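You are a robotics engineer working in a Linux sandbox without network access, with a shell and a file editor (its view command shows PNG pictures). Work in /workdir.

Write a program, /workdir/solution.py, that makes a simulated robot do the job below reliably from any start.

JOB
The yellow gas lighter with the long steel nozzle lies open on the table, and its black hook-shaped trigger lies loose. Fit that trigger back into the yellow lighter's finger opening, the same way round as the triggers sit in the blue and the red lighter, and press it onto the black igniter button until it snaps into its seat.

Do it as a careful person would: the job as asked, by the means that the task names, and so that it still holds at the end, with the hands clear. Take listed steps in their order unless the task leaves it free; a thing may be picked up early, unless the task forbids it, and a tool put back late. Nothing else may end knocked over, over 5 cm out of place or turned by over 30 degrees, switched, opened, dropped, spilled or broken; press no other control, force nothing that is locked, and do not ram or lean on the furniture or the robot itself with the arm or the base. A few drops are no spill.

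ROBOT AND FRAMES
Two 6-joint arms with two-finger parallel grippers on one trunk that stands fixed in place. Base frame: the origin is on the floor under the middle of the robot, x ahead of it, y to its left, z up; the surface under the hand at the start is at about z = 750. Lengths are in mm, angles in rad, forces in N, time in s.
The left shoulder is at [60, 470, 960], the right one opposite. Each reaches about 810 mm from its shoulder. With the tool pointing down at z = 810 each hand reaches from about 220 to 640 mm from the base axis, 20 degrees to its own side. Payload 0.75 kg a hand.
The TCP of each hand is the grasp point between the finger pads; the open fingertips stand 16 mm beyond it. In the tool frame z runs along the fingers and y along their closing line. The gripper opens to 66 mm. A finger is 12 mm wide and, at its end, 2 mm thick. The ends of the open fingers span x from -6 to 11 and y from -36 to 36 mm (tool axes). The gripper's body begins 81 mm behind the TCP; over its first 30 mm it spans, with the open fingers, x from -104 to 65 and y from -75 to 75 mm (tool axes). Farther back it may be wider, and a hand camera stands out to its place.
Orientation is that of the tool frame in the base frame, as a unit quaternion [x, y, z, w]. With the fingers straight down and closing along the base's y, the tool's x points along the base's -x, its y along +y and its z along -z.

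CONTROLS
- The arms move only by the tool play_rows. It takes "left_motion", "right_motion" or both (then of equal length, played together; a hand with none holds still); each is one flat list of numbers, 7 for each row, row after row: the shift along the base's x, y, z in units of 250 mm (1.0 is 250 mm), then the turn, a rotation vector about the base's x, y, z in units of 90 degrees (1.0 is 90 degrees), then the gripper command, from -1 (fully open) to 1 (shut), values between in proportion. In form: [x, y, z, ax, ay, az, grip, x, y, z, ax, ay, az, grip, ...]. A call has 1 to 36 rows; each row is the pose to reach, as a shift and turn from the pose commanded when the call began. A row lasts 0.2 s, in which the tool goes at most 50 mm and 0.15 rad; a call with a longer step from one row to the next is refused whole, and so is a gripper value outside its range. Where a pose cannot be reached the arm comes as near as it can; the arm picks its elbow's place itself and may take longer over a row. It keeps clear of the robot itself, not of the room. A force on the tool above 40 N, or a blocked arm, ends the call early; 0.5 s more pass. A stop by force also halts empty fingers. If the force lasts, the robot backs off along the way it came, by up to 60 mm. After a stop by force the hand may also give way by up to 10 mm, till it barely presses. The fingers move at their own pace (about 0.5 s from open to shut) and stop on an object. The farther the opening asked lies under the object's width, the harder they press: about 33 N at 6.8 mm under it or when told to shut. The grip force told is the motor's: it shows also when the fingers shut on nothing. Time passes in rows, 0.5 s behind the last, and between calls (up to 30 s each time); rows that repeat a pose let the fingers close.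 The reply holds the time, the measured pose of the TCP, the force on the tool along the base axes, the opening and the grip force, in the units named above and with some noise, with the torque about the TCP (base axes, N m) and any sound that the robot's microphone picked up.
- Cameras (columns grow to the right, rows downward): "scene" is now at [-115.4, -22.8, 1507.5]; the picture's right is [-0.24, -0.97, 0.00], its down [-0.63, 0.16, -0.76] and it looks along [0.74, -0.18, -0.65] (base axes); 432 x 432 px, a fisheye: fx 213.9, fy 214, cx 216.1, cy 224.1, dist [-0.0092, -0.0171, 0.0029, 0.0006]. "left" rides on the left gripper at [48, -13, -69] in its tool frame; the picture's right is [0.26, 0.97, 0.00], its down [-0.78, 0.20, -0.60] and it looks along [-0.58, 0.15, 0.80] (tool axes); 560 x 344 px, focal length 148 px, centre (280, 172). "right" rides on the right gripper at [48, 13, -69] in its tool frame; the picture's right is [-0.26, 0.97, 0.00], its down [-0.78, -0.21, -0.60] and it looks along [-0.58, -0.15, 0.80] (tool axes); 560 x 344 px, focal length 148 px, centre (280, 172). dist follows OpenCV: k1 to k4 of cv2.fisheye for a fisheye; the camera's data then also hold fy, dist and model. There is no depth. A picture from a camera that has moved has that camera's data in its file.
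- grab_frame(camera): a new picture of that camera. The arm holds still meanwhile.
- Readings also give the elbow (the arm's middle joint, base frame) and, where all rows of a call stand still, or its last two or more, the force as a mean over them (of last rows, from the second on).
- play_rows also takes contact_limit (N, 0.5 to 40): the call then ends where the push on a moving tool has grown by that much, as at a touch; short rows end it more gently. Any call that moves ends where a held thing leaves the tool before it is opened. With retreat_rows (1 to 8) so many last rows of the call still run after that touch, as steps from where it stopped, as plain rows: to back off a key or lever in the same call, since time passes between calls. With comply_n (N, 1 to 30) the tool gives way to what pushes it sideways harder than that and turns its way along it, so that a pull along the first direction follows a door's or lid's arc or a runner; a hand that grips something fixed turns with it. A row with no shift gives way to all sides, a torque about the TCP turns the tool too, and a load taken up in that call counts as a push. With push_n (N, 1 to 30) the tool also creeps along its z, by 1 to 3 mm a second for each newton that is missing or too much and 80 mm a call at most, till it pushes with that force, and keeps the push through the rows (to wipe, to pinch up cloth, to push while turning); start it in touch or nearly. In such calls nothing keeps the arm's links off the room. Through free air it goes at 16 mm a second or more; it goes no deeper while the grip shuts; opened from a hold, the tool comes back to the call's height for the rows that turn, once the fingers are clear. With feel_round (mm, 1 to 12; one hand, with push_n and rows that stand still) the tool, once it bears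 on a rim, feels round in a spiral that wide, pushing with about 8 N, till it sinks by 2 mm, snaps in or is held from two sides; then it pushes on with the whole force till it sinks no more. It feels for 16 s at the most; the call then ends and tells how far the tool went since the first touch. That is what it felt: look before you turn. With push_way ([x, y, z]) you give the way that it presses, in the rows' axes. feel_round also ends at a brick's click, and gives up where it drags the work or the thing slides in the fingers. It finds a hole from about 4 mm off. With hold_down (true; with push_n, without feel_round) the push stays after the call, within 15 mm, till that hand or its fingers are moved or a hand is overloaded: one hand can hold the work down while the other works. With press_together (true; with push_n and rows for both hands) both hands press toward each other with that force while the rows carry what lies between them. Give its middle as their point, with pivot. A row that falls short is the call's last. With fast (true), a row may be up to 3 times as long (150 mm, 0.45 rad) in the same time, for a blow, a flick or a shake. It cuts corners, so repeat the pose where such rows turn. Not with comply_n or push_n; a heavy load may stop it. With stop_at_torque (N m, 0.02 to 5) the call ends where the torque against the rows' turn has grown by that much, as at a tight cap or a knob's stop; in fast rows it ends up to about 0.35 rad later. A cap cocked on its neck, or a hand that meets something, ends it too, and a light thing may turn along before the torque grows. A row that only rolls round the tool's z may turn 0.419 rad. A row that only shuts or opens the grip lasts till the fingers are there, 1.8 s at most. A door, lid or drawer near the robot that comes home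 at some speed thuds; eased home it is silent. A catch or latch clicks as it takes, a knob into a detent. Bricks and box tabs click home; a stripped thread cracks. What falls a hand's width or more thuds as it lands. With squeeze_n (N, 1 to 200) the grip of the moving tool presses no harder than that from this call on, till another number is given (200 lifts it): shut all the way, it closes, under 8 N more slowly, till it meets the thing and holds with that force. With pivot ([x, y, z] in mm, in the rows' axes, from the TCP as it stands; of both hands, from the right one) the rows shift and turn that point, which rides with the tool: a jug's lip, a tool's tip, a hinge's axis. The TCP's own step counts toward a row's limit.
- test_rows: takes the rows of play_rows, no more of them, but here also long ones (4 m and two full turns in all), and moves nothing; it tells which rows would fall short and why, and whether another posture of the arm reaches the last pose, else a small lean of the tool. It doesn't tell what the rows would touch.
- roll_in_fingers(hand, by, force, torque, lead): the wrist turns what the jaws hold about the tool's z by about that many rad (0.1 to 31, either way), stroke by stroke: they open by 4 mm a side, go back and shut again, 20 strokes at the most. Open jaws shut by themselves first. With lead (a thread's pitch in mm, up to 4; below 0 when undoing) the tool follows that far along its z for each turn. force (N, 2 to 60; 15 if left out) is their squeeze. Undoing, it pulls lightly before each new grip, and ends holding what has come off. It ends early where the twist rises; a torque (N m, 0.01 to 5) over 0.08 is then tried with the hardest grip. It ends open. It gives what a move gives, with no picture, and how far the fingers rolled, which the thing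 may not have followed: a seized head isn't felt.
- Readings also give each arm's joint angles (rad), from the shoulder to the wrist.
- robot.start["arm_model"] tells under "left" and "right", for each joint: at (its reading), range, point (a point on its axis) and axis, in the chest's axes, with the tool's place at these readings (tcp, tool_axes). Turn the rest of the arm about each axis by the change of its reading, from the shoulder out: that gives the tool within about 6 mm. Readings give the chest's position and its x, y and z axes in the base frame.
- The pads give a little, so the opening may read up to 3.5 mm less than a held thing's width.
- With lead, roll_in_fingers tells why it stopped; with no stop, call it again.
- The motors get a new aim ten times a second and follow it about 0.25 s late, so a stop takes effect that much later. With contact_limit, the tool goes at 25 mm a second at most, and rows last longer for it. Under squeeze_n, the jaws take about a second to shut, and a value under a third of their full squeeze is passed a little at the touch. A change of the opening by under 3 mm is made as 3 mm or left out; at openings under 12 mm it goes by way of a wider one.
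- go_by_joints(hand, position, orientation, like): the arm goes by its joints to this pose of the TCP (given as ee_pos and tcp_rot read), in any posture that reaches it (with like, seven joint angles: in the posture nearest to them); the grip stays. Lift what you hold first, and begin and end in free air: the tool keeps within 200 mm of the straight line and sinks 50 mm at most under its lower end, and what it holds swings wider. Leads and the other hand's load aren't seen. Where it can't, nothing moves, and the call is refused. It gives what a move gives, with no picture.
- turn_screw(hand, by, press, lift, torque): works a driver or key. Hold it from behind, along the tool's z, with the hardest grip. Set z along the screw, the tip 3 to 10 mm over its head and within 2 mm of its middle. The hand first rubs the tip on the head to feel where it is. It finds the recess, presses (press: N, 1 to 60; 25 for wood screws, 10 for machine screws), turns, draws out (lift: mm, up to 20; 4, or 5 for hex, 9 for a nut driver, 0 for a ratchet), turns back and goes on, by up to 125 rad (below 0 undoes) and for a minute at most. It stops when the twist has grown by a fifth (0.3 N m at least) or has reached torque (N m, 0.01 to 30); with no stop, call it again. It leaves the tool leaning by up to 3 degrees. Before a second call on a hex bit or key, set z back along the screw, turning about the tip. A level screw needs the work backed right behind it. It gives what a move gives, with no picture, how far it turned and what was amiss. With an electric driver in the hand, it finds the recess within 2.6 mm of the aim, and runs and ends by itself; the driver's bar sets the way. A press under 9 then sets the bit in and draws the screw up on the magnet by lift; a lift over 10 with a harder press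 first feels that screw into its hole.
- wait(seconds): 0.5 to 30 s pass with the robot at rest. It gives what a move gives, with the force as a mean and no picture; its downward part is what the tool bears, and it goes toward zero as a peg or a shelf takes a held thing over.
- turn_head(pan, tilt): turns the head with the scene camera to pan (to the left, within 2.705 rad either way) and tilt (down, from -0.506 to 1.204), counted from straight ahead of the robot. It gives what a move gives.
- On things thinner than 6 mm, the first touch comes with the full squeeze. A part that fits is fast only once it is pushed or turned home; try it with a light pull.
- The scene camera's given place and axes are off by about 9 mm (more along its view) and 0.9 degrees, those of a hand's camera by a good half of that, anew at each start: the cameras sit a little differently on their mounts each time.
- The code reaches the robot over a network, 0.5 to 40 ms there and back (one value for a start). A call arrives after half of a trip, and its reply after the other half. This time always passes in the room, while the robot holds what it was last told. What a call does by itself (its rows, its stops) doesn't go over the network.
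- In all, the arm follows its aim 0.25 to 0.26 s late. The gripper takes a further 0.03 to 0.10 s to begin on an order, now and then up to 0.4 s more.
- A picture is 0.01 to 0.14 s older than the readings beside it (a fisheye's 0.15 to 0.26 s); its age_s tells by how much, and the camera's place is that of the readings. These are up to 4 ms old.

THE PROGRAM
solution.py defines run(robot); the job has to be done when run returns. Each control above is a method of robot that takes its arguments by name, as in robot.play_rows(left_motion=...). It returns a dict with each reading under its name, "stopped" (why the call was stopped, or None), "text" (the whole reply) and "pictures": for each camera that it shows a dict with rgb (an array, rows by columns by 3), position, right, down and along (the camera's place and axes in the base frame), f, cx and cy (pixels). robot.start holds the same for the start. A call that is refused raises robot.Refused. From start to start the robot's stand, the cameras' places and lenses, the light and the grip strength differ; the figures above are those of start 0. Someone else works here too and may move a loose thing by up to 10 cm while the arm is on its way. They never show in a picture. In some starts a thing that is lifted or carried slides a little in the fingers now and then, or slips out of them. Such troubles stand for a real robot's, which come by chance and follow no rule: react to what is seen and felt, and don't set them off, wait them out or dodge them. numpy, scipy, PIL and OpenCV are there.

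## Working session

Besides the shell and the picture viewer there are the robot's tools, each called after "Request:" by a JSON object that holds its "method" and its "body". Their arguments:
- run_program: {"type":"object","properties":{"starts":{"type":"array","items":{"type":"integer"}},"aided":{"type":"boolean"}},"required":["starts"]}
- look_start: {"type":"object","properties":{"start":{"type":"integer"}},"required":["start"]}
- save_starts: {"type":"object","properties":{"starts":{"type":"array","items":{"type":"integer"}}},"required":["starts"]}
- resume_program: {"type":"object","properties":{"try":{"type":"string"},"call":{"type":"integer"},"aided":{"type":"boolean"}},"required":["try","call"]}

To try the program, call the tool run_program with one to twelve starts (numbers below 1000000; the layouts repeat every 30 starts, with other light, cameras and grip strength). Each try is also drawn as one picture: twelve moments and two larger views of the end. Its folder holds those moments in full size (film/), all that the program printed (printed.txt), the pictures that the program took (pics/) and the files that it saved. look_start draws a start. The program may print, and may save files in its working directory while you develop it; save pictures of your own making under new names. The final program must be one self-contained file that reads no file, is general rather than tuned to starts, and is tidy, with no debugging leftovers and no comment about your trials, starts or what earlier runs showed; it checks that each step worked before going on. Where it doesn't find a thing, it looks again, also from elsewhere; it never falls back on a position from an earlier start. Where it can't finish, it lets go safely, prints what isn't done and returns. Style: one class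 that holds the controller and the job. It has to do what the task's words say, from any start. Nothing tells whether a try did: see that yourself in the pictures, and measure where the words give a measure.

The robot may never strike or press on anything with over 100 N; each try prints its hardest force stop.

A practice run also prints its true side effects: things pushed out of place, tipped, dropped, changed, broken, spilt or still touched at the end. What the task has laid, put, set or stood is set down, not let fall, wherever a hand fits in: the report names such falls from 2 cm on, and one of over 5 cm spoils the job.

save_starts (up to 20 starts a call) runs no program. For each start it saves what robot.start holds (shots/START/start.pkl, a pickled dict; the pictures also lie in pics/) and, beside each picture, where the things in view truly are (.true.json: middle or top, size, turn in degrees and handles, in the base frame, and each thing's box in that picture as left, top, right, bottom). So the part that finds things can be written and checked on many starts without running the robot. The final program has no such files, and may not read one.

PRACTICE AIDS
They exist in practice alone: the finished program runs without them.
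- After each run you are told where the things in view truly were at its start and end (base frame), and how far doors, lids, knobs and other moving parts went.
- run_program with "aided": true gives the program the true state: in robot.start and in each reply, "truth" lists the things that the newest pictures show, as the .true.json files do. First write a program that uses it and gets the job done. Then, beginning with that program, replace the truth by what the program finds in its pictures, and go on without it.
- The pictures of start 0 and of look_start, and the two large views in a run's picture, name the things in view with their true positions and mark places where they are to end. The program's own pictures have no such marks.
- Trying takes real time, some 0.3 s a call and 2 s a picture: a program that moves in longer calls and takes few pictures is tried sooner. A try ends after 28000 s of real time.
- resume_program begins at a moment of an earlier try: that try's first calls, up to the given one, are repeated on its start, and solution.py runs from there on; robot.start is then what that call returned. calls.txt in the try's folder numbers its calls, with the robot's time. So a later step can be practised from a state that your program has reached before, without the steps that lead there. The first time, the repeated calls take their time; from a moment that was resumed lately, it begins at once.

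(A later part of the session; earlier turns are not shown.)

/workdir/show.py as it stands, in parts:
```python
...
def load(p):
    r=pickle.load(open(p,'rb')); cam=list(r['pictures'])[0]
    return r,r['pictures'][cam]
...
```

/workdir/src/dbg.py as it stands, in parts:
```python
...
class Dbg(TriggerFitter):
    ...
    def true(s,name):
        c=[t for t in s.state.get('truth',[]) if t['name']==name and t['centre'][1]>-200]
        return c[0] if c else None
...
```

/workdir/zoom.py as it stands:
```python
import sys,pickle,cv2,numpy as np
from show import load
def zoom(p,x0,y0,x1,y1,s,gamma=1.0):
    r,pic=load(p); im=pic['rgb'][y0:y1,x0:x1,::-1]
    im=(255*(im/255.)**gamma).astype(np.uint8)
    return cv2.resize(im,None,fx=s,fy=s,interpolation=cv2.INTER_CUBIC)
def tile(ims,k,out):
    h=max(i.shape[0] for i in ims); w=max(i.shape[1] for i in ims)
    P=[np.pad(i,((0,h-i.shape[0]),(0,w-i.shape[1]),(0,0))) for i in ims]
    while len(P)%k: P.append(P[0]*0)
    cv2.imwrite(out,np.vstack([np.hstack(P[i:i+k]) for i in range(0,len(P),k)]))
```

```bash
cd /workdir/src; cat head.py
```

```text
"""Fit the loose trigger into the open yellow gas lighter and press it into its seat.

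Lengths are in mm and angles in rad. Poses are 4 x 4 matrices. The pose of a hand is
that of the point between its fingertips, with the tool's axes.
"""
import cv2
import numpy as np
from scipy.ndimage import gaussian_filter1d, map_coordinates
from scipy.spatial.transform import Rotation


def turn(vector):
    return Rotation.from_rotvec(vector).as_matrix()


def rotvec(matrix):
    return Rotation.from_matrix(matrix).as_rotvec()


def frame(position=(0, 0, 0), rotation=np.eye(3)):
    pose = np.eye(4)
    pose[:3, :3], pose[:3, 3] = rotation, position
    return pose


def shift(x=0, y=0, z=0):
    return frame((x, y, z))


def spin(x=0, y=0, z=0):
    """A turn by a rotation vector in degrees."""
    return frame(rotation=turn(np.radians([x, y, z])))


def inv(pose):
    return frame(-pose[:3, :3].T @ pose[:3, 3], pose[:3, :3].T)


def apply(pose, points):
    return np.asarray(points, float) @ pose[:3, :3].T + pose[:3, 3]


def coords(pose):
    return np.r_[pose[:3, 3], rotvec(pose[:3, :3])]


def gap(start, goal):
    """Shift and turn, along the base axes, that lead from one pose to another."""
    return np.r_[goal[:3, 3] - start[:3, 3], rotvec(goal[:3, :3] @ start[:3, :3].T)]


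def advance(pose, step):
    return frame(pose[:3, 3] + step[:3], turn(step[3:]) @ pose[:3, :3])


def unit(vectors):
    return vectors / (np.linalg.norm(vectors, axis=-1, keepdims=True) + 1e-12)


def size(vector):
    return float(np.linalg.norm(vector))


# The robot.
HANDS = ("left", "right")
TABLE = 750.0
TIP = shift(3.3, 0, 16.6)  # fingertips in the tool frame
DOWN = spin(y=180)
OPEN = 66.0
JOINTS = [0, 1, 3, 4, 5, 6]
SHOULDER = 1
ALL_JOINTS = (1, 1, 1, 1, 1, 1)
JOINT_SETS = ((0, 0, 0, 1, 1, 1), (0, 0, 1, 1, 1, 1), (1, 0, 1, 1, 1, 1), ALL_JOINTS)  # from fine to coarse
PLAY = np.array([1.8, 19.0, 4.0, 1.2, 1.8, 2.0]) * 1e-3  # lead that overcomes a joint's friction
FOCAL, CENTRE, PICTURE = 148.2, np.array([279.5, 171.5]), (344, 560)
MOUNT = {
    "left": frame((44.6, -12.6, -86.4), turn(rotvec([[0.2563, -0.7759, -0.5765], [0.9666, 0.2055, 0.1532], [0, -0.5965, 0.8026]]))),
    "right": frame((44.6, 12.6, -86.4), turn(rotvec([[-0.2563, -0.7759, -0.5765], [0.9666, -0.2055, -0.1532], [0, -0.5965, 0.8026]]))),
}
FINGER_NEAR, FINGER_FAR = np.array([5.11, 0.2, 0.09]), np.array([-5.08, 0.21, -0.13])
NEAR_RISE, FAR_RISE = np.array([0.206, 0.422, -1]), np.array([-0.343, 0.089, -1])

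# Weights of red, green, blue and clipped brightness that rise from a thing to its surroundings.
YELLOW, BLACK, BLACK_ON_YELLOW, FINGER = (-1, 1, 0, 0), (-0.45, 1, 0, 0), (0.7, 0.3, 0, 0), (0, 0, 0, 1)

# Shapes are upright walls: (corners counter-clockwise, closed, foot, top, colour).
# The lighter's frame lies on the table under its middle, with x toward the nozzle.
LIGHTER_RIM = [
    ([(-134.7, -2.6), (-135.4, -8.2), (-135.4, -14.1), (-133.4, -18.8), (-129.6, -21.4), (-124, -22.4),
      (-112, -22.9), (-98, -22.8), (-81, -21.7)], False, 5, 9, YELLOW),
    ([(-70, -20.6), (-58, -20.7), (-46, -20.6), (-34.1, -19.7), (-22, -18.4), (-9.9, -16.9), (-0.7, -15.6),
      (0.5, -12.8), (2, -12.3), (13, -12.1)], False, 8.3, 9, YELLOW),
    ([(13, 1.8), (-2.4, 1.9), (-5.4, 3.1), (-7.8, 8.1), (-10.3, 13.4), (-14.3, 17.5), (-18.9, 20), (-25, 21.5),
      (-31.8, 21.9), (-44.2, 21.4), (-57.8, 20.2), (-74.1, 18.3), (-90.1, 16.4), (-106, 13.9), (-120.2, 10.8),
      (-130.4, 8.1), (-133.9, 5.3), (-135.4, 0)], False, 7.5, 9, YELLOW),
    ([(22, -10.3), (90, -9.9)], False, 9.6, 10.2, YELLOW),
    ([(90, 0.2), (22, 0)], False, 7.8, 10.3, YELLOW),
]
LIGHTER_INSIDE = [
    ([(-48.7, 16.9), (-45.6, 18), (-36, 18.3), (-27.3, 18.5), (-21.6, 17.3), (-17.1, 15), (-13.4, 11.1)],
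     False, 7.3, 9.2, YELLOW),
    ([(-51.7, 8.8), (-50.9, 12.8), (-49.5, 16.4)], False, 2.7, 4.6, YELLOW),
    ([(-14.8, -6), (-24.9, -7.5), (-35.5, -9.2), (-41.8, -9.3), (-45.9, -8.2)], False, 1.6, 4.6, YELLOW),
]
# The trigger's frame lies at half its height, with x from the stubs toward the blade's end.
TRIGGER_WALLS = [
    ([(-11.9, 11.7), (-13, 7.3), (-13.1, 2.9), (-12.6, -2.7), (-10.4, -6.4), (-8, -10.2), (5.2, -10.2), (0.9, -5.7),
      (-0.5, -2), (-1.3, 3.8), (-0.9, 11.1), (-3, 12.3)], True, -2.9, 2.9, BLACK),
    ([(-3.5, 11.7), (-0.9, 10), (0.4, 14), (-0.5, 15), (-1.8, 14.6)], True, -2.45, 2.45, BLACK),
    ([(-8, -10.2), (-8, -13), (20, -12.9), (20.1, -10.4)], True, -3.4, 3.4, BLACK),
    ([(-23.5, -0.2), (-23.6, -3.8), (-10.7, -3.8), (-10.7, -0.1)], True, -1.85, 1.85, BLACK),
    ([(-17.5, 3.8), (-17.5, 1.4), (-12.4, 1.4), (-12.4, 3.9)], True, -1.85, 1.85, BLACK),
]
TRIGGER_REST = 4.0  # height of its frame when it lies on the table
SEAT = shift(-33.05, 1.9, 9.0)  # the fitted trigger in the lighter's frame


def edge_table(rows, solids=()):
    rows = np.array(rows)
    return dict(point=rows[:, :3], along=rows[:, 3:6], face1=rows[:, 6:9], face2=rows[:, 9:12],
                colour=rows[:, 12:], solids=solids)


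def wall_edges(walls, pitch):
    """Points on the edges of walls, each with its direction and the two faces that meet in it."""
    rows = []
    for corners, closed, foot, top, colour in walls:
        corners = np.array(corners, float)
        normals = []
        for a, b in zip(corners, np.roll(corners, -1, 0) if closed else corners[1:]):
            along = unit(b - a)
            normals.append(np.array([along[1], -along[0], 0]))
            count = max(1, round(size(b - a) / pitch))
            for share in (np.arange(count) + 0.5) / count:
                for z, cap in ((foot, -1), (top, 1)):
                    rows.append(np.r_[a + share * (b - a), z, along, 0, normals[-1], 0, 0, cap, colour])
        for i in range(len(normals) if closed else 0):
            if np.cross(normals[i - 1], normals[i])[2] > 0.3:
                for z in np.linspace(foot, top, 5)[1:-1]:
                    rows.append(np.r_[corners[i], z, 0, 0, 1, normals[i - 1], normals[i], colour])
    return edge_table(rows, [(np.array(c, float), foot, top) for c, closed, foot, top, _ in walls if closed])


def finger_edges(width):
    lines = ((FINGER_NEAR, NEAR_RISE, np.linspace(3, 42, 20), (1, 0, 0.206), (0, 1, 0.422)),
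             (FINGER_NEAR, FINGER_FAR - FINGER_NEAR, np.linspace(0.25, 0.75, 4), (0, -1, 0), (0, 0, 1)),
             (FINGER_FAR, FAR_RISE, np.linspace(3, 62, 24), (0, -1, -0.089), (-1, 0, 0.343)))
    rows = []
    for side in (-1, 1):
        for corner, along, places, face1, face2 in lines:
            for place in places:
                parts = np.array([corner + place * along + (0, width / 2, 0), unit(along), face1, face2])
                rows.append(np.r_[(parts * (1, side, 1)).ravel(), FINGER])
    return edge_table(rows)


RIM = wall_edges(LIGHTER_RIM, 1.5)
LIGHTER = wall_edges(LIGHTER_RIM + LIGHTER_INSIDE, 1.5)
TRIGGER = wall_edges(TRIGGER_WALLS, 0.8)


def project(points):
    return points[..., :2] / np.maximum(points[..., 2:], 1e-3) * FOCAL + CENTRE


def silhouette(model, pose, scale=1):
    """Mask of the model's solids at a pose in the camera's frame."""
    mask = np.zeros((PICTURE[0] * scale, PICTURE[1] * scale), np.uint8)
    for corners, foot, top in model["solids"]:
        low, high = (project(apply(pose, np.c_[corners, np.full(len(corners), z)])) for z in (foot, top))
        sides = [np.array([low[i - 1], low[i], high[i], high[i - 1]]) for i in range(len(corners))]
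        for face in [low, high] + sides:
            fine = np.clip((face + 0.5) * scale - 0.5, -1e4, 1e4) * 16
            cv2.fillPoly(mask, [np.round(fine).astype(np.int32)], 1, shift=4)
    return mask


def finger_mask(mount, width):
    mask = np.zeros(PICTURE, np.uint8)
    hull = np.array([FINGER_NEAR, FINGER_FAR, FINGER_FAR + 70 * FAR_RISE, FINGER_NEAR + 60 * NEAR_RISE,
                     (25, 35, -50), (21, 0, -60), (5, 45, -60)]) + (0, width / 2, 0)
    for side in (-1, 1):
        pixels = np.clip(project(apply(inv(mount), hull * (1, side, 1))), -3000, 3000)
        cv2.fillConvexPoly(mask, cv2.convexHull(np.round(pixels).astype(np.int32)), 1)
    return cv2.dilate(mask, np.ones((7, 7)))


def sample(mask, pixels):
    index = np.round(pixels).astype(int).clip(0, np.array(mask.shape[1::-1]) - 1)
    return mask[index[..., 1], index[..., 0]]


def outline(model, pose, hidden):
    """The model's visible outline: indices of its points, their pixels and outward normals."""
    eye = inv(pose)[:3, 3] - model["point"]
    index = np.flatnonzero((eye * model["face1"]).sum(1) * (eye * model["face2"]).sum(1) < 0)
    points = model["point"][index]
    seen = apply(pose, points)
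    pixels = project(seen)
    along = project(apply(pose, points + 0.01 * model["along"][index])) - pixels
    outward = project(apply(pose, points + 0.01 * (model["face1"] + model["face2"])[index])) - pixels
    normals = unit(along[:, ::-1] * (1, -1))
    normals *= np.sign((normals * outward).sum(1))[:, None]
    keep = (seen[:, 2] > 10) & (np.abs(pixels - CENTRE) < CENTRE - 3).all(1) & (sample(hidden, pixels) == 0)
    if model["solids"]:
        mask = silhouette(model, pose, 4)
        for distance in (0.5, 1.2, 2):
            keep &= sample(mask, (pixels + distance * normals + 0.5) * 4 - 0.5) == 0
    return index[keep], pixels[keep], normals[keep]


def find_edges(image, pixels, normals, colours, reach):
    """Offset along each normal to the steepest rise of the weighted colour, and that steepness."""
    steps = np.arange(-reach - 1, reach + 1.01, 0.25)
    rays = pixels[:, None] + steps[:, None] * normals[:, None]
    profile = sum(colours[:, k, None] * map_coordinates(image[..., k], [rays[..., 1], rays[..., 0]], order=1, mode="nearest")
                  for k in range(4))
    slope = 4 * gaussian_filter1d(profile, 2.5, axis=1, order=1)
    rows = np.arange(len(pixels))
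    peak = 4 + (slope[:, 4:-4] * (1 - 0.3 * (steps[4:-4] / reach) ** 2)).argmax(1)
    for _ in range(2):
        peak = np.clip(peak + np.sign(slope[rows[:, None], peak[:, None] + (0, -1, 1)].argmax(1).choose((0, -1, 1))),
                       1, len(steps) - 2)
    before, at, after = (slope[rows, peak + k] for k in (-1, 0, 1))
    return steps[peak] + 0.25 * np.clip(0.5 * (before - after) / np.minimum(before - 2 * at + after, -1e-9), -1, 1), at


def fit(image, hidden, model, prior, spread, reaches, pose=None, pivot=np.eye(4)):
    """Pose of a model in the camera's frame that lays its outline on the picture's edges.

    spread is the prior's uncertainty (mm and degrees) about the pivot, in the model's axes.
    Also returns the share and the number of outline points that lie on an edge.
    """
    pose = prior if pose is None else pose
    stiffness = 1 / np.r_[spread[:3], np.radians(spread[3:])] ** 2
    for reach in list(reaches) + [None]:
        index, pixels, normals = outline(model, pose, hidden)
        if len(index) < 10:
            return pose, 0.0, 0
        offsets, slopes = find_edges(image, pixels, normals, model["colour"][index], reach or 2)
        if reach is None:
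            good = (slopes > 4) & (np.abs(offsets) < 0.7)
            return pose, good.mean(), int(good.sum())
        points = apply(inv(pivot), model["point"][index])
        jacobian = np.array([((project(apply(pose @ pivot @ advance(np.eye(4), step), points)) - pixels) * normals).sum(1)
                             for step in 1e-5 * np.eye(6)]).T / 1e-5
        weights = (slopes > 4) / (1 + (4 * offsets / reach) ** 2) / max(0.5, reach / 4) ** 2
        drift = coords(inv(prior @ pivot) @ pose @ pivot)
        step = np.linalg.solve(jacobian.T @ (jacobian * weights[:, None]) + np.diag(stiffness),
                               jacobian.T @ (weights * offsets) - stiffness * drift)
        pose = pose @ pivot @ advance(np.eye(4), step) @ inv(pivot)


def channels(rgb):
    rgb = np.asarray(rgb, np.float32)
    return np.dstack([rgb, np.minimum(rgb.max(2), 140)])


def find_mount(image, hand, width):
    """Place of a hand's camera, from the edges of its open fingers."""
    eye = MOUNT[hand]
    pose, share, _ = fit(image, np.zeros(PICTURE, np.uint8), finger_edges(width), inv(eye), (4.5, 3, 4.5, 0.3, 0.3, 0.3),
                         (35, 25, 12, 6, 3, 2, 2), pivot=frame(eye[:3, 3]))
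    return inv(pose), share


def plan_view(layer, hidden, eye, height, pitch):
    """A layer of the picture laid on the plane at this height above the table, and the corner of that map."""
    corner = eye[:2, 3] + eye[:2, 2] * (eye[2, 3] - TABLE) * 0.5
    radius = np.clip(1.6 * (eye[2, 3] - TABLE), 200, 420)
    corner = corner - radius
    x, y = np.meshgrid(*(start + np.arange(0, 2 * radius, pitch) for start in corner))
    seen = apply(inv(eye), np.dstack([x, y, np.full_like(x, TABLE + height)]))
    pixels = project(seen).astype(np.float32)
    valid = (seen[..., 2] > 10) & (np.abs(pixels - CENTRE) < CENTRE).all(2) & (sample(hidden, pixels) == 0)
    plan = cv2.remap(layer.astype(np.float32), pixels[..., 0], pixels[..., 1], cv2.INTER_LINEAR)
    return np.where(valid, plan, 0).astype(np.float32), corner


def candidates(layer, hidden, eye, shape, height, pitch, count=3):
    """Poses on the table at which a shape fits the bright parts of a layer best.

    shape is a list of (polygon, filled), drawn in order about its own origin.
    """
    plan, corner = plan_view(layer, hidden, eye, height, pitch)
    half = int(max(np.linalg.norm(polygon, axis=1).max() for polygon, _ in shape) / pitch) + 6
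    yaws = np.arange(0, 360, 7.5)
    best, best_yaw = np.full(plan.shape, -1, np.float32), np.zeros(plan.shape)
    for yaw in yaws:
        inside = np.zeros((2 * half + 1, 2 * half + 1), np.uint8)
        for polygon, filled in shape:
            corners = np.array(polygon) @ spin(z=yaw)[:2, :2].T / pitch + half
            cv2.fillPoly(inside, [np.round(corners * 16).astype(np.int32)], 255 * filled, cv2.LINE_AA, 4)
        inside = inside / np.float32(255)
        around = cv2.dilate(inside, np.ones((7, 7))) - inside
        score = cv2.filter2D(plan, -1, inside / inside.sum() - around / around.sum(), borderType=cv2.BORDER_CONSTANT)
        best_yaw[score > best] = yaw
        best = np.maximum(best, score)
    found = []
    for _ in range(count):
        row, column = np.unravel_index(best.argmax(), best.shape)
        if best[row, column] < 0.25:
            break
        found.append(shift(*(corner + pitch * np.array([column, row])), TABLE) @ spin(z=best_yaw[row, column]))
        cv2.circle(best, (int(column), int(row)), half // 2, -1, -1)
    return found


def darkness(image):
    level = image @ np.float32(BLACK) + 0.5 * np.ptp(image[..., :3], axis=2)
    return np.clip(2.0 - 2.5 * level / np.percentile(level, 75), 0, 1)


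def yellowness(image):
    red, green, blue = image[..., 0], image[..., 1], image[..., 2]
    return np.clip(6 * (green - blue) / (red + 20) - 0.5, 0, 1) * (red > green)


LIGHTER_MIDDLE = shift(-62, 0, 0)
LIGHTER_SHAPE = [(apply(inv(LIGHTER_MIDDLE), np.c_[polygon, np.zeros(len(polygon))])[:, :2], filled) for polygon, filled in
                 ((sum((wall[0] for wall in LIGHTER_RIM[:3]), []), True), (sum((wall[0] for wall in LIGHTER_INSIDE[::-1]), []), False))]
TRIGGER_SHAPE = [(np.array(wall[0]), True) for wall in TRIGGER_WALLS]
LIGHTER_PIVOT = shift(-40, 0, 9)


YELLOW_SPOTS = [(-40, -15, 5), (-30, -14, 5), (-22, -13, 5), (-62, 15, 6), (-70, 14, 6), (-80, 13, 6)]
IGNITER_SPOTS = [(-64, 5.5, 11), (-68, 5.5, 11), (-72, 5.5, 11)]


def fit_lighter(image, hidden, eye, guess):
    """The lighter's pose near a guess and the number of edge points that bear it out, or None."""
    prior = inv(eye) @ guess
    pose, _, _ = fit(image, hidden, RIM, prior, (10, 10, 4, 0.5, 0.5, 5), (10, 7, 5, 4), pivot=LIGHTER_PIVOT)
    pose, share, count = fit(image, hidden, LIGHTER, prior, (10, 10, 10, 2.3, 2.3, 4), (4, 3, 2, 2, 1.5), pose, LIGHTER_PIVOT)
    yellow, igniter = (project(apply(pose, spots)) for spots in (YELLOW_SPOTS, IGNITER_SPOTS))
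    in_view = (np.abs(igniter - CENTRE) < CENTRE).all() and not sample(hidden, igniter).any()
    looks_right = np.sort(sample(yellowness(image), yellow))[-3] > 0.5 and sample(darkness(image), igniter).mean() > 0.3
    return (eye @ pose, count) if share > 0.7 and count > 80 and in_view and looks_right else None


def fit_trigger(image, hidden, eye, guess, spread=(6, 6, 6, 2, 2, 8)):
    """The trigger's pose near a guess and the number of edge points that bear it out, or None."""
    pose, share, count = fit(image, hidden, TRIGGER, inv(eye) @ guess, spread, (4, 3, 3, 2, 2, 1.5, 1.5))
    return (eye @ pose, count) if share > 0.87 and count > 90 else None


def best(fits):
    return max(filter(None, fits), key=lambda found: found[1], default=(None, 0))[0]


def find_lighter(image, hidden, eye):
    return best(fit_lighter(image, hidden, eye, place @ inv(LIGHTER_MIDDLE))
                for place in candidates(yellowness(image), hidden, eye, LIGHTER_SHAPE, 7, 3))


def find_trigger(image, hidden, eye):
    return best(fit_trigger(image, hidden, eye, place @ shift(z=TRIGGER_REST))
                for place in candidates(darkness(image), hidden, eye, TRIGGER_SHAPE, 5, 1.3))
```

```bash
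cd /workdir/src; cat arm.py dbg.py xc.py x2.py x4.py
```

```text
class Unfinished(Exception):
    """A step failed in a way that trying again doesn't mend."""


class TriggerFitter:
    """The controller of both arms and the job."""

    def __init__(self, robot):
        self.robot = robot
        self.state = dict(robot.start)
        self.chain = {hand: self.read_chain(robot.start, hand) for hand in HANDS}
        self.mount = dict(MOUNT)
        self.opening = {hand: OPEN for hand in HANDS}
        self.lead = {hand: np.zeros(6) for hand in HANDS}  # how far each joint's aim is ahead of the joint
        self.sounds = []

    # Kinematics

    @staticmethod
    def read_chain(start, hand):
        model = start["arm_model"][hand]
        chest = frame(start["chest position"], turn(rotvec(np.transpose(start["chest axes"]))))
        return dict(at=np.array(model["at"])[JOINTS], range=np.array(model["range"])[JOINTS],
                    point=apply(chest, np.array(model["point"])[JOINTS]),
                    axis=unit(np.array(model["axis"])[JOINTS] @ chest[:3, :3].T),
                    tip=chest @ frame(model["tcp"], turn(rotvec(np.transpose(model["tool_axes"])))) @ TIP)

    def forward(self, hand, angles):
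        """The hand's pose and its Jacobian at these joint angles."""
        chain, link = self.chain[hand], np.eye(4)
        axes, points = np.zeros((6, 3)), np.zeros((6, 3))
        for i, rotation in enumerate(turn(chain["axis"] * (angles - chain["at"])[:, None])):
            axes[i], points[i] = link[:3, :3] @ chain["axis"][i], apply(link, chain["point"][i])
            link = link @ frame(chain["point"][i] - rotation @ chain["point"][i], rotation)
        pose = link @ chain["tip"]
        return pose, np.vstack([np.cross(axes, pose[:3, 3] - points).T, axes.T])

    def inverse(self, hand, goal, angles, free=ALL_JOINTS):
        """Joint angles for a pose, and what they leave of the way. With few joints free, the place comes first."""
        weights = np.repeat([1, 200 if all(free) else 8], 3)
        low, high = self.chain[hand]["range"].T
        for _ in range(40):
            pose, jacobian = self.forward(hand, angles)
            miss = gap(pose, goal)
            jacobian = jacobian * weights[:, None] * free
            step = np.linalg.solve(jacobian.T @ jacobian + 4 * np.eye(6), jacobian.T @ (miss * weights))
            before, angles = angles, np.clip(angles + step / max(1, np.abs(step).max() / 0.3), low, high)
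            if size(angles - before) < 1e-5:
                break
        return angles, miss

    def pose(self, hand):
        return frame(self.state[hand + "_ee_pos"], Rotation.from_quat(self.state[hand + "_tcp_rot"]).as_matrix()) @ TIP

    def angles(self, hand):
        """Joint angles, refined by the finer reading of the hand's place."""
        angles = np.array(self.state[hand + "_joint angles"])[JOINTS]
        pose, jacobian = self.forward(hand, angles)
        weights = 1 / np.array([0.1] * 3 + [7e-4] * 3)
        system = np.vstack([jacobian * weights[:, None], np.eye(6) / 6e-4])
        return angles + np.linalg.lstsq(system, np.r_[gap(pose, self.pose(hand)) * weights, np.zeros(6)], rcond=None)[0]

    def width(self, hand):
        return self.state[hand + "_grip_width"]

    def force(self, hand):
        return np.array(self.state[hand + "_ft_force"])

    # Motion

    def note(self, reply):
        self.state.update(reply)
        return reply

    def rows(self, hand, aims):
        """Rows through the joint aims after the first, which is the present one."""
        poses = [self.forward(hand, aim)[0] @ inv(TIP) for aim in aims]
        steps = [gap(poses[0], pose) / np.repeat([250, np.pi / 2], 3) for pose in poses[1:]]
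        return [float(x) for step in steps for x in np.r_[step, 1 - 2 * self.opening[hand] / OPEN]]

    def play(self, hand, path, **options):
        """Take the joints along a path, aiming far enough ahead to overcome their friction.

        The aim of a joint that is to rest is eased back, so that it doesn't creep on.
        """
        start = self.angles(hand)
        lead, way = self.lead[hand], np.zeros(6)
        aims = [start + lead]
        resting = np.abs(np.array(path) - start).max(0) < 4e-4
        for here, there in zip([start] + path, path):
            moving = np.abs(there - here) > 2e-4
            way = np.where(moving & ~resting, np.sign(there - here), way)
            needed = np.where(resting, np.clip(lead, -0.4 * PLAY, 0.4 * PLAY), np.where(lead * way < PLAY, way * PLAY, lead))
            if abs(needed - lead)[SHOULDER] > PLAY[SHOULDER]:
                aims.append(here + needed)
            lead = needed
            aims.append(there + lead)
        aims.append(aims[-1])
        reply = self.note(self.robot.play_rows(**{hand + "_motion": self.rows(hand, aims)}, **options))
        end = self.angles(hand)
        lead = aims[-1] - end
        slid = ((end - start) * way > 1.5e-3) | (np.abs(np.array(path) - start).max(0) > 4 * PLAY)
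        self.lead[hand] = np.where(slid, way * np.clip(lead * way, 0.3 * PLAY, PLAY), np.clip(lead, -3 * PLAY, 3 * PLAY))
        return reply

    def move(self, hand, goal, pace=20, free=ALL_JOINTS, **options):
        """A straight move, by pace mm a row."""
        while True:
            start, angles = self.pose(hand), self.angles(hand)
            step = gap(start, goal)
            count = int(np.ceil(max(size(step[:3]) / pace, size(step[3:]) / 0.09, 1)))
            path = []
            for k in range(1, min(count, 28) + 1):
                angles, _ = self.inverse(hand, advance(start, step * k / count), angles, free)
                path.append(angles)
            reply = self.play(hand, path, **options)
            if count <= 28 or reply["stopped"]:
                return reply

    def settle(self, hand, goal, tolerance=(0.4, 0.7), tries=8):
        """Correct the last millimetres with as few joints as will do: the wrist sticks least, the shoulder most."""
        def within(miss, share):
            return size(miss[:2]) < share * tolerance[0] and abs(miss[2]) < tolerance[1] and size(miss[3:]) < share * 0.04

        for _ in range(tries):
            if within(gap(self.pose(hand), goal), 1):
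                return True
            free = next(free for free in JOINT_SETS
                        if all(free) or within(self.inverse(hand, goal, self.angles(hand), free)[1], 0.8))
            self.move(hand, goal, 4, free)
        return within(gap(self.pose(hand), goal), 1)

    def grip(self, hand, opening, **options):
        self.opening[hand] = opening
        self.note(self.robot.play_rows(**{hand + "_motion": self.rows(hand, [self.angles(hand)] * 4)}, **options))
        return self.width(hand)

    # Seeing

    def look(self, hand):
        return channels(self.note(self.robot.grab_frame(camera=hand))["pictures"][hand]["rgb"])

    def eye(self, hand):
        return self.pose(hand) @ self.mount[hand]

    def hidden(self, hand):
        return finger_mask(self.mount[hand], self.width(hand))


import pickle
np.set_printoptions(precision=2, suppress=True, linewidth=170)
def deg(T): return np.r_[T[:3,3], np.degrees(rotvec(T[:3,:3]))]
class Dbg(TriggerFitter):
    def __init__(s, robot, saved=None):
        s.n=0; s.verbose=True; s.calls=0
        if saved:
            d=pickle.load(open(saved,'rb')); s.__dict__.update(d); s.robot=robot; s.state.update(robot.start)
        else: super().__init__(robot)
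    def note(s, reply):
        s.calls+=1
        extra=[l for l in reply.get('text','').split('\n') if not l.startswith(('time_s','left_','right_','chest','head pan'))]
        if extra and 'pictures' not in reply or reply.get('stopped') or any('sound' in l.lower() or 'click' in l for l in extra): print('   call',s.calls,'TEXT',extra,reply.get('stopped'))
        return super().note(reply)
    def keep(s,tag):
        pickle.dump({k:v for k,v in s.__dict__.items() if k!='robot'},open(f'state_{tag}.pkl','wb')); print('KEPT',tag,'after call',s.calls)
    def look(s,hand,tag=''):
        im=super().look(hand); s.n+=1
        pickle.dump(dict(rgb=im[...,:3].astype(np.uint8),hand=hand,pose=s.pose(hand),mount=s.mount[hand],width=s.width(hand),truth=s.state.get('truth'),call=s.calls,other=s.pose('left' if hand=='right' else 'right')),open(f'view_{s.n:03d}_{hand}.pkl','wb'))
        return im
    def true(s,name):
        c=[t for t in s.state.get('truth',[]) if t['name']==name and t['centre'][1]>-200]
        return c[0] if c else None
    def say(s,hand,goal=None,tag=''):
        e=gap(goal,s.pose(hand)) if goal is not None else np.zeros(6)
        print(f'{s.calls:3d}',tag,hand,s.pose(hand)[:3,3],'err',e[:3],np.degrees(e[3:]),'F',s.force(hand),'w',s.width(hand),'lead',(s.lead[hand]*1e3).round(1))
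    def rows(s,hand,aims):
        s.aims=aims; return super().rows(hand,aims)
    def play(s,hand,path,**o):
        q=s.angles(hand); l=s.lead[hand].copy(); r=super().play(hand,path,**o)
        s.__dict__.setdefault('plays',[]).append(dict(hand=hand,q0=q,path=np.array(path),aims=np.array(s.aims),q1=s.angles(hand),lead=l,F=np.r_[s.force(hand),s.state[hand+'_ft_torque']],call=s.calls,t=s.state['time_s']))
        pickle.dump(s.plays,open('plays.pkl','wb')); return r

GRASP = shift(12.5, -12, -1.0) @ DOWN
class X(Dbg):
    def see_trigger(s,h,spread=(6,6,6,2,2,8)):
        im=s.look(h); eye=s.eye(h); hid=s.hidden(h)
        T=best([fit_trigger(im,hid,eye,s.T,spread)]) if s.T is not None else None
        if T is None: T=find_trigger(im,hid,eye)
        t=s.true('lighter trigger'); print('   trigger',deg(T),'in hand',deg(inv(GRASP)@inv(inv(s.pose(h))@T)),t and (t['centre'],t['yaw'],t['tilt']))
        s.T=T; return T
    def see_lighter(s,h,im=None):
        if im is None: im=s.look(h)
        eye=s.eye(h); hid=s.hidden(h)
        if getattr(s,'G',None) is not None and h=='left':
            hid=hid|cv2.dilate(silhouette(TRIGGER,inv(s.mount[h])@s.G),np.ones((5,5)))
        T=best([fit_lighter(im,hid,eye,s.L[h])]) if h in s.L else None
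        if T is None: T=find_lighter(im,hid,eye); print('   searched')
        t=s.true('gas lighter'); print('   lighter',h,deg(T),t and (t['centre'],t['yaw'],t['tilt']))
        s.L[h]=T; return T
    def see_both(s,h='left'):
        im=s.look(h); eye=s.eye(h)
        P,sh,n=fit(im,s.hidden(h),TRIGGER,inv(s.mount[h])@s.G,(1,1,.1,2,1,2),(3,2,2,1.5,1.5)); s.G=s.mount[h]@P; T=s.pose(h)@s.G
        L=s.see_lighter(h,im=im); t=s.true('lighter trigger'); b=s.true('yellow lighter igniter button'); l=s.true('gas lighter')
        tr=(np.array(t['centre'])-l['centre'],t['yaw'],t['tilt']) if t and l else None
        print('   seat err',deg(inv(L@SEAT)@T),'%.2f/%d'%(sh,n),'grasp',deg(inv(GRASP)@inv(s.G)),'true',tr,'btn',b and b['now'])
        return L
    def to_seat(s,off,h='left'): return s.L[h]@SEAT@off@inv(s.G)
    def see_lighter(s,h,im=None):
        if im is None: im=s.look(h)
        eye=s.eye(h); hid=s.hidden(h)
        if h not in s.L: s.L[h]=find_lighter(im,hid,eye); return s.L[h]
        if getattr(s,'G',None) is not None and h=='left':
            hid=hid|cv2.dilate(silhouette(TRIGGER,inv(s.mount[h])@s.G),np.ones((5,5)))
        P,sh,n=fit(im,hid,LIGHTER,inv(eye)@s.L[h],(6,6,.05,.05,.05,5),(10,7,5,4,3,2,2,1.5),pivot=LIGHTER_PIVOT); T=eye@P
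        t=s.true('gas lighter'); s.verbose and print('   lighter',h,deg(T),'%.2f/%d'%(sh,n),t and (t['centre'],t['yaw'],t['tilt']))
        s.L[h]=T; return T
    def push(s,h,d,tag='',**o):
        d=np.array(d,float); r=s.note(s.robot.play_rows(**{h+'_motion':[float(x) for k in (.5,1,1,1) for x in np.r_[d*k/250,0,0,0,1-2*s.opening[h]/OPEN]]},**o)); s.say(h,None,f'push{d}{tag}'); return r
    def tru(s,tag=''):
        t=s.true('lighter trigger'); b=s.true('yellow lighter igniter button'); l=s.true('gas lighter'); g=s.true('yellow lighter gas lever')
        if t and l:
            d=spin(z=-l['yaw'])[:3,:3]@(np.array(t['centre'])-l['centre'])
            print('   TRUE',tag,'rel',d.round(1),'yaw',t['yaw']-l['yaw']+100.7,'tilt',t['tilt'],t['foot_top_z'],'L',l['centre'],l['yaw'],l['tilt'],'btn',b and b['now'],'gas',g and g['now'])
        else: print('   TRUE none',t,l)
def run(robot):
    c=X(robot); c.L={}; c.G=None; c.T=None
    for h in HANDS: c.mount[h],sh=find_mount(channels(robot.start['pictures'][h]['rgb']),h,c.width(h))
    c.move('right',shift(300,-250,920)@DOWN)
    h='left'
    c.move(h,shift(320,80,920)@DOWN); c.see_lighter(h)
    c.move(h,shift(400,20,860)@DOWN); c.see_trigger(h)
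    c.opening[h]=22
    c.move(h,shift(z=40)@c.T@GRASP); c.see_trigger(h)
    for up in (20,10,4,0):
        g=c.T@shift(z=up)@GRASP; c.move(h,g,5) if up>10 else None; ok=c.settle(h,g,(.7,1)); c.say(h,g,f'up{up} {ok}'); c.see_trigger(h)
    print('width',c.grip(h,0)); c.say(h); c.see_trigger(h)
    c.G=inv(c.pose(h))@c.T
    c.move(h,shift(z=28)@c.pose(h),5); c.say(h); c.T=c.pose(h)@c.G; c.see_trigger(h,(1.5,1.5,1.5,3,3,3)); c.G=inv(c.pose(h))@c.T
    c.move(h,c.to_seat(shift(4,0,20))); c.see_both()
    for up in (18,12,12):
        g=c.to_seat(shift(2,0,up)); ok=c.settle(h,g); c.say(h,g,f'up{up} {ok}'); c.see_both()
    c.keep('hover')
    for up in (8,5,3,1,0,-1):
        g=c.to_seat(shift(0,0,up)); ok=c.settle(h,g,tries=4); c.say(h,g,f'up{up} {ok}'); c.see_both()
    c.keep('down')
def run(robot):
    c=X(robot,'/workdir/runs/015_start0/state_over.pkl'); h='left'; c.calls=0; c.verbose=False
    rel=lambda: deg(inv(c.L[h])@c.pose(h)@inv(DOWN))
    P=shift(-23,6.5,0)@spin(z=-90)@DOWN
    for up in (15,7):
        g=c.L[h]@shift(z=up)@P; ok=c.settle(h,g,(.5,1),tries=8); c.see_lighter(h); print(up,ok,rel()); c.tru()
    for w in (8,13,17,21,25,30):
        print(w,c.grip(h,w),c.force(h)); c.see_lighter(h); print(rel()[:3]); c.tru()
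    c.note(robot.wait(seconds=3)); c.see_lighter(h); print(c.width(h),rel()[:3]); c.tru()
    c.keep('spread')
    for k in range(3): c.push(h,[0,0,-3]); c.see_lighter(h); print(c.width(h),rel()[:3]); c.tru()
    for k in range(5): c.push(h,[0,0,3]); c.see_lighter(h); print(c.width(h),rel()[:3]); c.tru()
    c.grip(h,0); c.look(h); c.tru('closed')
```

```bash
cd /workdir; cat runs/021_start0/printed.txt | tail -60; ls runs/021_start0 runs/021_start0/film; cat start0/pics/000_scene.json | head -50; ls shots/0 shots/0/pics; python3 -c "
import json;d=json.load(open('shots/0/pics/000_scene.true.json'))
for t in (d if isinstance(d,list) else d.get('things',d)): print(t)"
```

```text
15 True [-23.15   6.36  15.22   0.17  -0.24 -90.03]
   TRUE  rel [-31.   1.   2.] yaw -7.299999999999997 tilt 6 [753.0, 766.0] L [332.0, 99.0, 757.0] 0.0 0 btn -0.0 gas -0.0
7 True [-23.35   6.94   6.95   0.43   1.15 -89.88]
   TRUE  rel [-31.   1.   2.] yaw -7.299999999999997 tilt 6 [753.0, 765.0] L [332.0, 99.0, 757.0] 0.0 0 btn -0.0 gas -0.0
8 8.0 [0.4 0.  0.6]
[-23.19   7.12   6.85]
   TRUE  rel [-31.   1.   2.] yaw -6.299999999999997 tilt 6 [753.0, 765.0] L [332.0, 99.0, 757.0] 0.0 0 btn -0.0 gas -0.0
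13 12.2 [ 0.5 -1.4  1.3]
[-22.84   7.5    6.84]
   TRUE  rel [-33.   1.   1.] yaw -1.2999999999999972 tilt 7 [753.0, 764.0] L [332.0, 99.0, 758.0] 0.0 0 btn 0.1 gas -0.0
17 14.1 [ 2.2 -5.3  1.1]
[-22.95   6.86   6.95]
   TRUE  rel [-33.   1.   2.] yaw -3.299999999999997 tilt 6 [754.0, 764.0] L [332.0, 99.0, 757.0] 0.0 0 btn 0.6 gas 0.6
21 15.4 [ 2.3 -4.4  0.3]
[-23.34   6.71   7.35]
   TRUE  rel [-34.    0.8   1. ] yaw -3.299999999999997 tilt 5 [754.0, 765.0] L [332.0, 98.0, 758.0] -2.0 0 btn 1.2 gas 1.3
   call 24 TEXT ["left joints allow a turn about the tool's z of: [2.443, -3.491]", 'heard: click'] None
25 18.6 [ 1.9 -3.6  1.9]
[-24.62   6.57   7.54]
   TRUE  rel [-37.    0.7   1. ] yaw -3.299999999999997 tilt 5 [753.0, 765.0] L [334.0, 98.0, 758.0] -2.0 1 btn 4.0 gas 4.0
30 19.5 [ 2.1 -4.4  0.9]
[-24.58   6.66   7.61]
   TRUE  rel [-37.1   1.1   1. ] yaw -2.299999999999997 tilt 5 [753.0, 765.0] L [334.0, 97.0, 758.0] -3.0 1 btn 4.0 gas 4.0
19.5 [-24.58   6.63   7.69]
   TRUE  rel [-37.1   1.1   1. ] yaw -2.299999999999997 tilt 5 [753.0, 765.0] L [334.0, 97.0, 758.0] -3.0 1 btn 4.0 gas 4.0
KEPT spread after call 29
 30 push[ 0.  0. -3.] left [314.15 109.76 756.9 ] err [0. 0. 0.] [0. 0. 0.] F [-4.5  6.6  6.3] w 19.5 lead [-0.4  6.2 -0.5 -1.2 -5.2  0.6]
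19.5 [-24.63   6.66   7.78]
   TRUE  rel [-37.1   1.1   1. ] yaw -3.299999999999997 tilt 5 [753.0, 765.0] L [334.0, 97.0, 758.0] -3.0 1 btn 4.0 gas 4.0
 32 push[ 0.  0. -3.] left [314.69 109.64 756.69] err [0. 0. 0.] [0. 0. 0.] F [-5.8  8.9 11.6] w 19.8 lead [-0.4  6.2 -0.5 -1.2 -5.2  0.6]
19.8 [-24.53   6.57   7.56]
   TRUE  rel [-37.1   1.1   1. ] yaw -3.299999999999997 tilt 5 [753.0, 765.0] L [335.0, 97.0, 758.0] -3.0 1 btn 4.0 gas 4.0
 34 push[ 0.  0. -3.] left [315.33 108.69 756.68] err [0. 0. 0.] [0. 0. 0.] F [-6.7 11.1 15.6] w 19.8 lead [-0.4  6.2 -0.5 -1.2 -5.2  0.6]
19.8 [-24.45   6.51   7.56]
   TRUE  rel [-37.1   0.4   2. ] yaw -2.299999999999997 tilt 5 [753.0, 765.0] L [335.0, 96.0, 757.0] -4.0 0 btn 4.0 gas 4.0
 36 push[0. 0. 3.] left [315.44 108.39 756.68] err [0. 0. 0.] [0. 0. 0.] F [-7.   8.3 11.1] w 19.8 lead [-0.4  6.2 -0.5 -1.2 -5.2  0.6]
19.8 [-24.38   6.49   7.56]
   TRUE  rel [-36.1   0.5   2. ] yaw -2.299999999999997 tilt 6 [753.0, 765.0] L [335.0, 96.0, 757.0] -4.0 0 btn 4.0 gas 4.0
 38 push[0. 0. 3.] left [315.44 108.39 756.78] err [0. 0. 0.] [0. 0. 0.] F [-6.3  8.2  5.7] w 19.8 lead [-0.4  6.2 -0.5 -1.2 -5.2  0.6]
19.8 [-24.44   6.48   7.64]
   TRUE  rel [-36.1   0.5   2. ] yaw -2.299999999999997 tilt 6 [753.0, 765.0] L [335.0, 96.0, 757.0] -4.0 0 btn 4.0 gas 4.0
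 40 push[0. 0. 3.] left [314.97 109.26 757.  ] err [0. 0. 0.] [0. 0. 0.] F [-3.3  6.5  3.4] w 19.8 lead [-0.4  6.2 -0.5 -1.2 -5.2  0.6]
19.8 [-24.44   6.54   7.81]
   TRUE  rel [-37.1   0.4   1. ] yaw -2.299999999999997 tilt 6 [753.0, 765.0] L [335.0, 96.0, 758.0] -4.0 0 btn 4.0 gas 4.0
 42 push[0. 0. 3.] left [314.27 110.26 756.72] err [0. 0. 0.] [0. 0. 0.] F [-1.2  0.5 -0.1] w 19.8 lead [-0.4  6.2 -0.5 -1.2 -5.2  0.6]
19.8 [-24.42   6.4    7.48]
   TRUE  rel [-36.1   0.5   1. ] yaw -2.299999999999997 tilt 6 [753.0, 765.0] L [334.0, 97.0, 758.0] -4.0 1 btn 4.0 gas 4.0
 44 push[0. 0. 3.] left [313.45 111.57 757.25] err [0. 0. 0.] [0. 0. 0.] F [ 1.4 -0.4 -2.3] w 19.8 lead [-0.4  6.2 -0.5 -1.2 -5.2  0.6]
19.8 [-24.42   6.54   7.95]
   TRUE  rel [-37.1   0.4   2. ] yaw -2.299999999999997 tilt 5 [754.0, 766.0] L [334.0, 99.0, 758.0] -4.0 1 btn 4.0 gas 4.0
   TRUE closed rel [-31.   1.   2.] yaw -8.299999999999997 tilt 5 [754.0, 765.0] L [324.0, 99.0, 758.0] 0.0 2 btn -0.0 gas -0.0
runs/021_start0:
calls.txt
film
film.png
pics
plays.pkl
printed.txt
solution.py
state_spread.pkl
view_024_left.pkl
view_025_left.pkl
view_026_left.pkl
view_027_left.pkl
view_028_left.pkl
view_029_left.pkl
view_030_left.pkl
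view_031_left.pkl
view_032_left.pkl
view_033_left.pkl
view_034_left.pkl
view_035_left.pkl
view_036_left.pkl
view_037_left.pkl
view_038_left.pkl
view_039_left.pkl
view_040_left.pkl
view_041_left.pkl

runs/021_start0/film:
00_90s.png
01_96s.png
02_101s.png
03_101s.png
04_107s.png
05_113s.png
06_120s.png
07_127s.png
08_135s.png
09_135s.png
10_143s.png
11_143s.png
{"position": [-115.4, -22.8, 1507.5], "right": [-0.2425, -0.9702, 0.0], "down": [-0.6283, 0.157, -0.762], "along": [0.7392, -0.1847, -0.6476], "f": 213.9, "cx": 216.1, "cy": 224.1, "fy": 214.0, "dist": [-0.0092, -0.0171, 0.0029, 0.0006], "model": "fisheye", "age_s": 0.2}shots/0:
pics
start.pkl

shots/0/pics:
000_left.json
000_left.png
000_left.true.json
000_right.json
000_right.png
000_right.true.json
000_scene.json
000_scene.png
000_scene.true.json
{'name': 'yellow lighter igniter button', 'centre': [277.0, 111.0, 759.0], 'moves': 'slides', 'axis': [-1.0, 0.0, 0.0], 'now': -0.0, 'shut_open': [0.0, 4.0]}
{'name': 'lighter trigger', 'centre': [385.0, 13.0, 754.0], 'size': [28.0, 45.0, 8.0], 'yaw': -90.0, 'tilt': 0, 'foot_top_z': [750.0, 758.0]}
{'name': 'ignition wire', 'centre': [305.0, 108.0, 761.0], 'corners': [[334.0, 99.0, 761.0], [315.0, 116.0, 760.0], [276.0, 95.0, 761.0], [276.0, 95.0, 761.0]], 'top_z': 762.0}
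{'name': 'gas lighter', 'centre': [331.0, 105.0, 757.0], 'size': [270.0, 44.0, 15.0], 'yaw': 0.0, 'tilt': 0, 'foot_top_z': [750.0, 765.0], 'box': [152, 275, 169, 332]}
{'name': 'gas hose', 'centre': [298.0, 105.0, 756.0], 'corners': [[334.0, 101.0, 759.0], [334.0, 101.0, 759.0], [259.0, 96.0, 759.0], [259.0, 96.0, 759.0]], 'top_z': 760.0}
{'name': 'yellow lighter gas lever', 'centre': [266.0, 101.0, 761.0], 'moves': 'slides', 'axis': [-1.0, 0.0, 0.0], 'now': -0.0, 'shut_open': [0.0, 4.0]}
{'name': 'tape roll', 'centre': [572.0, 345.0, 763.0], 'size': [90.0, 90.0, 24.0], 'yaw': -70.0, 'tilt': 1, 'foot_top_z': [750.0, 775.0], 'box': [98, 256, 118, 275]}
{'name': 'lighter cover', 'centre': [548.0, 184.0, 755.0], 'size': [157.0, 44.0, 9.0], 'yaw': 58.0, 'tilt': 180, 'foot_top_z': [751.0, 760.0], 'box': [125, 259, 154, 274]}
{'name': 'small screwdriver', 'centre': [575.0, -7.0, 758.0], 'size': [134.0, 15.0, 18.0], 'yaw': 51.0, 'tilt': 30, 'foot_top_z': [747.0, 770.0]}
{'name': 'tweezers', 'centre': [505.0, 476.0, 754.0], 'size': [128.0, 7.0, 9.0], 'yaw': -8.0, 'tilt': 0, 'foot_top_z': [750.0, 759.0], 'box': [77, 268, 90, 293]}
{'name': 'lighter cover', 'centre': [525.0, -243.0, 764.0], 'size': [157.0, 44.0, 9.0], 'yaw': 3.0, 'tilt': 0, 'foot_top_z': [759.0, 768.0], 'box': [224, 243, 240, 265]}
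{'name': 'lighter trigger', 'centre': [548.0, -239.0, 759.0], 'size': [28.0, 44.0, 8.0], 'yaw': -90.0, 'tilt': 0, 'foot_top_z': [755.0, 763.0]}
{'name': 'gas lighter', 'centre': [581.0, -240.0, 757.0], 'size': [270.0, 44.0, 15.0], 'yaw': 3.0, 'tilt': 0, 'foot_top_z': [750.0, 765.0]}
{'name': 'pliers', 'centre': [498.0, 562.0, 758.0], 'size': [173.0, 40.0, 16.0], 'yaw': -22.0, 'tilt': 1, 'foot_top_z': [748.0, 767.0], 'handles': [[464.0, 585.0, 757.0]], 'box': [58, 266, 79, 301]}
{'name': 'tape tile', 'centre': [635.0, 425.0, 751.0], 'size': [60.0, 40.0, 3.0], 'yaw': -82.0, 'tilt': 0, 'foot_top_z': [750.0, 753.0], 'box': [90, 254, 102, 264]}
{'name': 'lighter collar', 'centre': [640.0, -16.0, 759.0], 'size': [32.0, 19.0, 16.0], 'yaw': -174.0, 'tilt': 180, 'foot_top_z': [751.0, 767.0]}
```

```bash
cd /workdir; cat sv.py sv2.py t6.py; ls v pics | head -80
```

```text
import sys,pickle,cv2,numpy as np,glob
from zoom import tile
def show(paths,s=1.5,k=2,out='v/a.png',crop=None,gamma=.7):
    ims=[]
    for p in paths:
        v=pickle.load(open(p,'rb')); im=(255*(v['rgb'][:,:,::-1]/255)**gamma).astype(np.uint8)
        if crop: im=im[crop[1]:crop[3],crop[0]:crop[2]]
        im=cv2.resize(im,None,fx=s,fy=s,interpolation=cv2.INTER_CUBIC); cv2.putText(im,p.split('/')[-1][:-4]+' c%d'%v['call'],(5,18),0,.6,(0,0,255),2); ims.append(im)
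    tile(ims,k,out)
if __name__=='__main__':
    run=sorted(glob.glob(f'runs/{sys.argv[1]}*'))[0]; s=float(sys.argv[2]); k=int(sys.argv[3]); crop=None if sys.argv[4]=='-' else eval(sys.argv[4])
    show([glob.glob(f'{run}/view_{int(n):03d}*')[0] for n in sys.argv[5:]],s,k,crop=crop)
import sys,pickle,cv2,numpy as np,glob
from zoom import tile
run=sorted(glob.glob(f'runs/{sys.argv[1]}*'))[0]; s=float(sys.argv[2]); k=int(sys.argv[3]); crop=eval(sys.argv[4]); ims=[]
for n in sys.argv[5:]:
    v=pickle.load(open(glob.glob(f'{run}/view_{int(n):03d}*')[0],'rb')); im=v['rgb'][crop[1]:crop[3],crop[0]:crop[2],::-1].astype(np.float32)
    im=cv2.resize(im,None,fx=s,fy=s,interpolation=cv2.INTER_CUBIC); im=(255*np.clip((im-8)/130,0,1)**.6).astype(np.uint8); cv2.putText(im,n,(5,18),0,.6,(0,0,255),2); ims.append(im)
tile(ims,k,'v/a.png')
from ov import *
out=[]
def rect(run,n,g,z):
    v,im,hid,eye=ld(run,n)
    P,sh,cn=fit(im,hid,LIGHTER,inv(eye)@g,(6,6,3,2,2,5),(10,7,5,4,3,2,2,1.5),pivot=LIGHTER_PIVOT)
    s=14; x,y=np.meshgrid(np.arange(-105,8,1/s),np.arange(24,-24,-1/s))
    p=project(apply(P,np.dstack([x,y,np.full_like(x,z)]))).astype(np.float32)
    o=cv2.remap(v['rgb'][:,:,::-1].copy(),p[...,0],p[...,1],cv2.INTER_CUBIC); o=(255*(o/255)**.75).astype(np.uint8)
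    for X in range(-100,8,10): cv2.putText(o,str(X),(int((X+105)*s)-10,12),0,.45,(0,0,255)); cv2.line(o,(int((X+105)*s),14),(int((X+105)*s),24),(0,0,255))
    for Y in range(-20,24,10): cv2.putText(o,str(Y),(0,int((24-Y)*s)+4),0,.45,(0,0,255))
    print(inv(P)[:3,3],sh,cn); return o
tile([rect('015',25,shift(336.2,104.4,749)@spin(2.4,-.7,0),10),rect('014',18,shift(334.1,104.4,750),10)],1,'v/a.png')
pics:

v:
a.png
b.png
c.png
med9.png
p.png
z1.png
```

```bash
cd /workdir; rm -f v/a.png; python3 t6.py; cp v/a.png v/b.png; rm v/a.png; python3 sv.py 021 3.2 2 "(150,40,400,250)" 25 27 30 41
```

```text
[-40.56  39.32  88.81] 0.8648648648648649 128
[-74.06 -13.32 116.32] 0.9275862068965517 269
```

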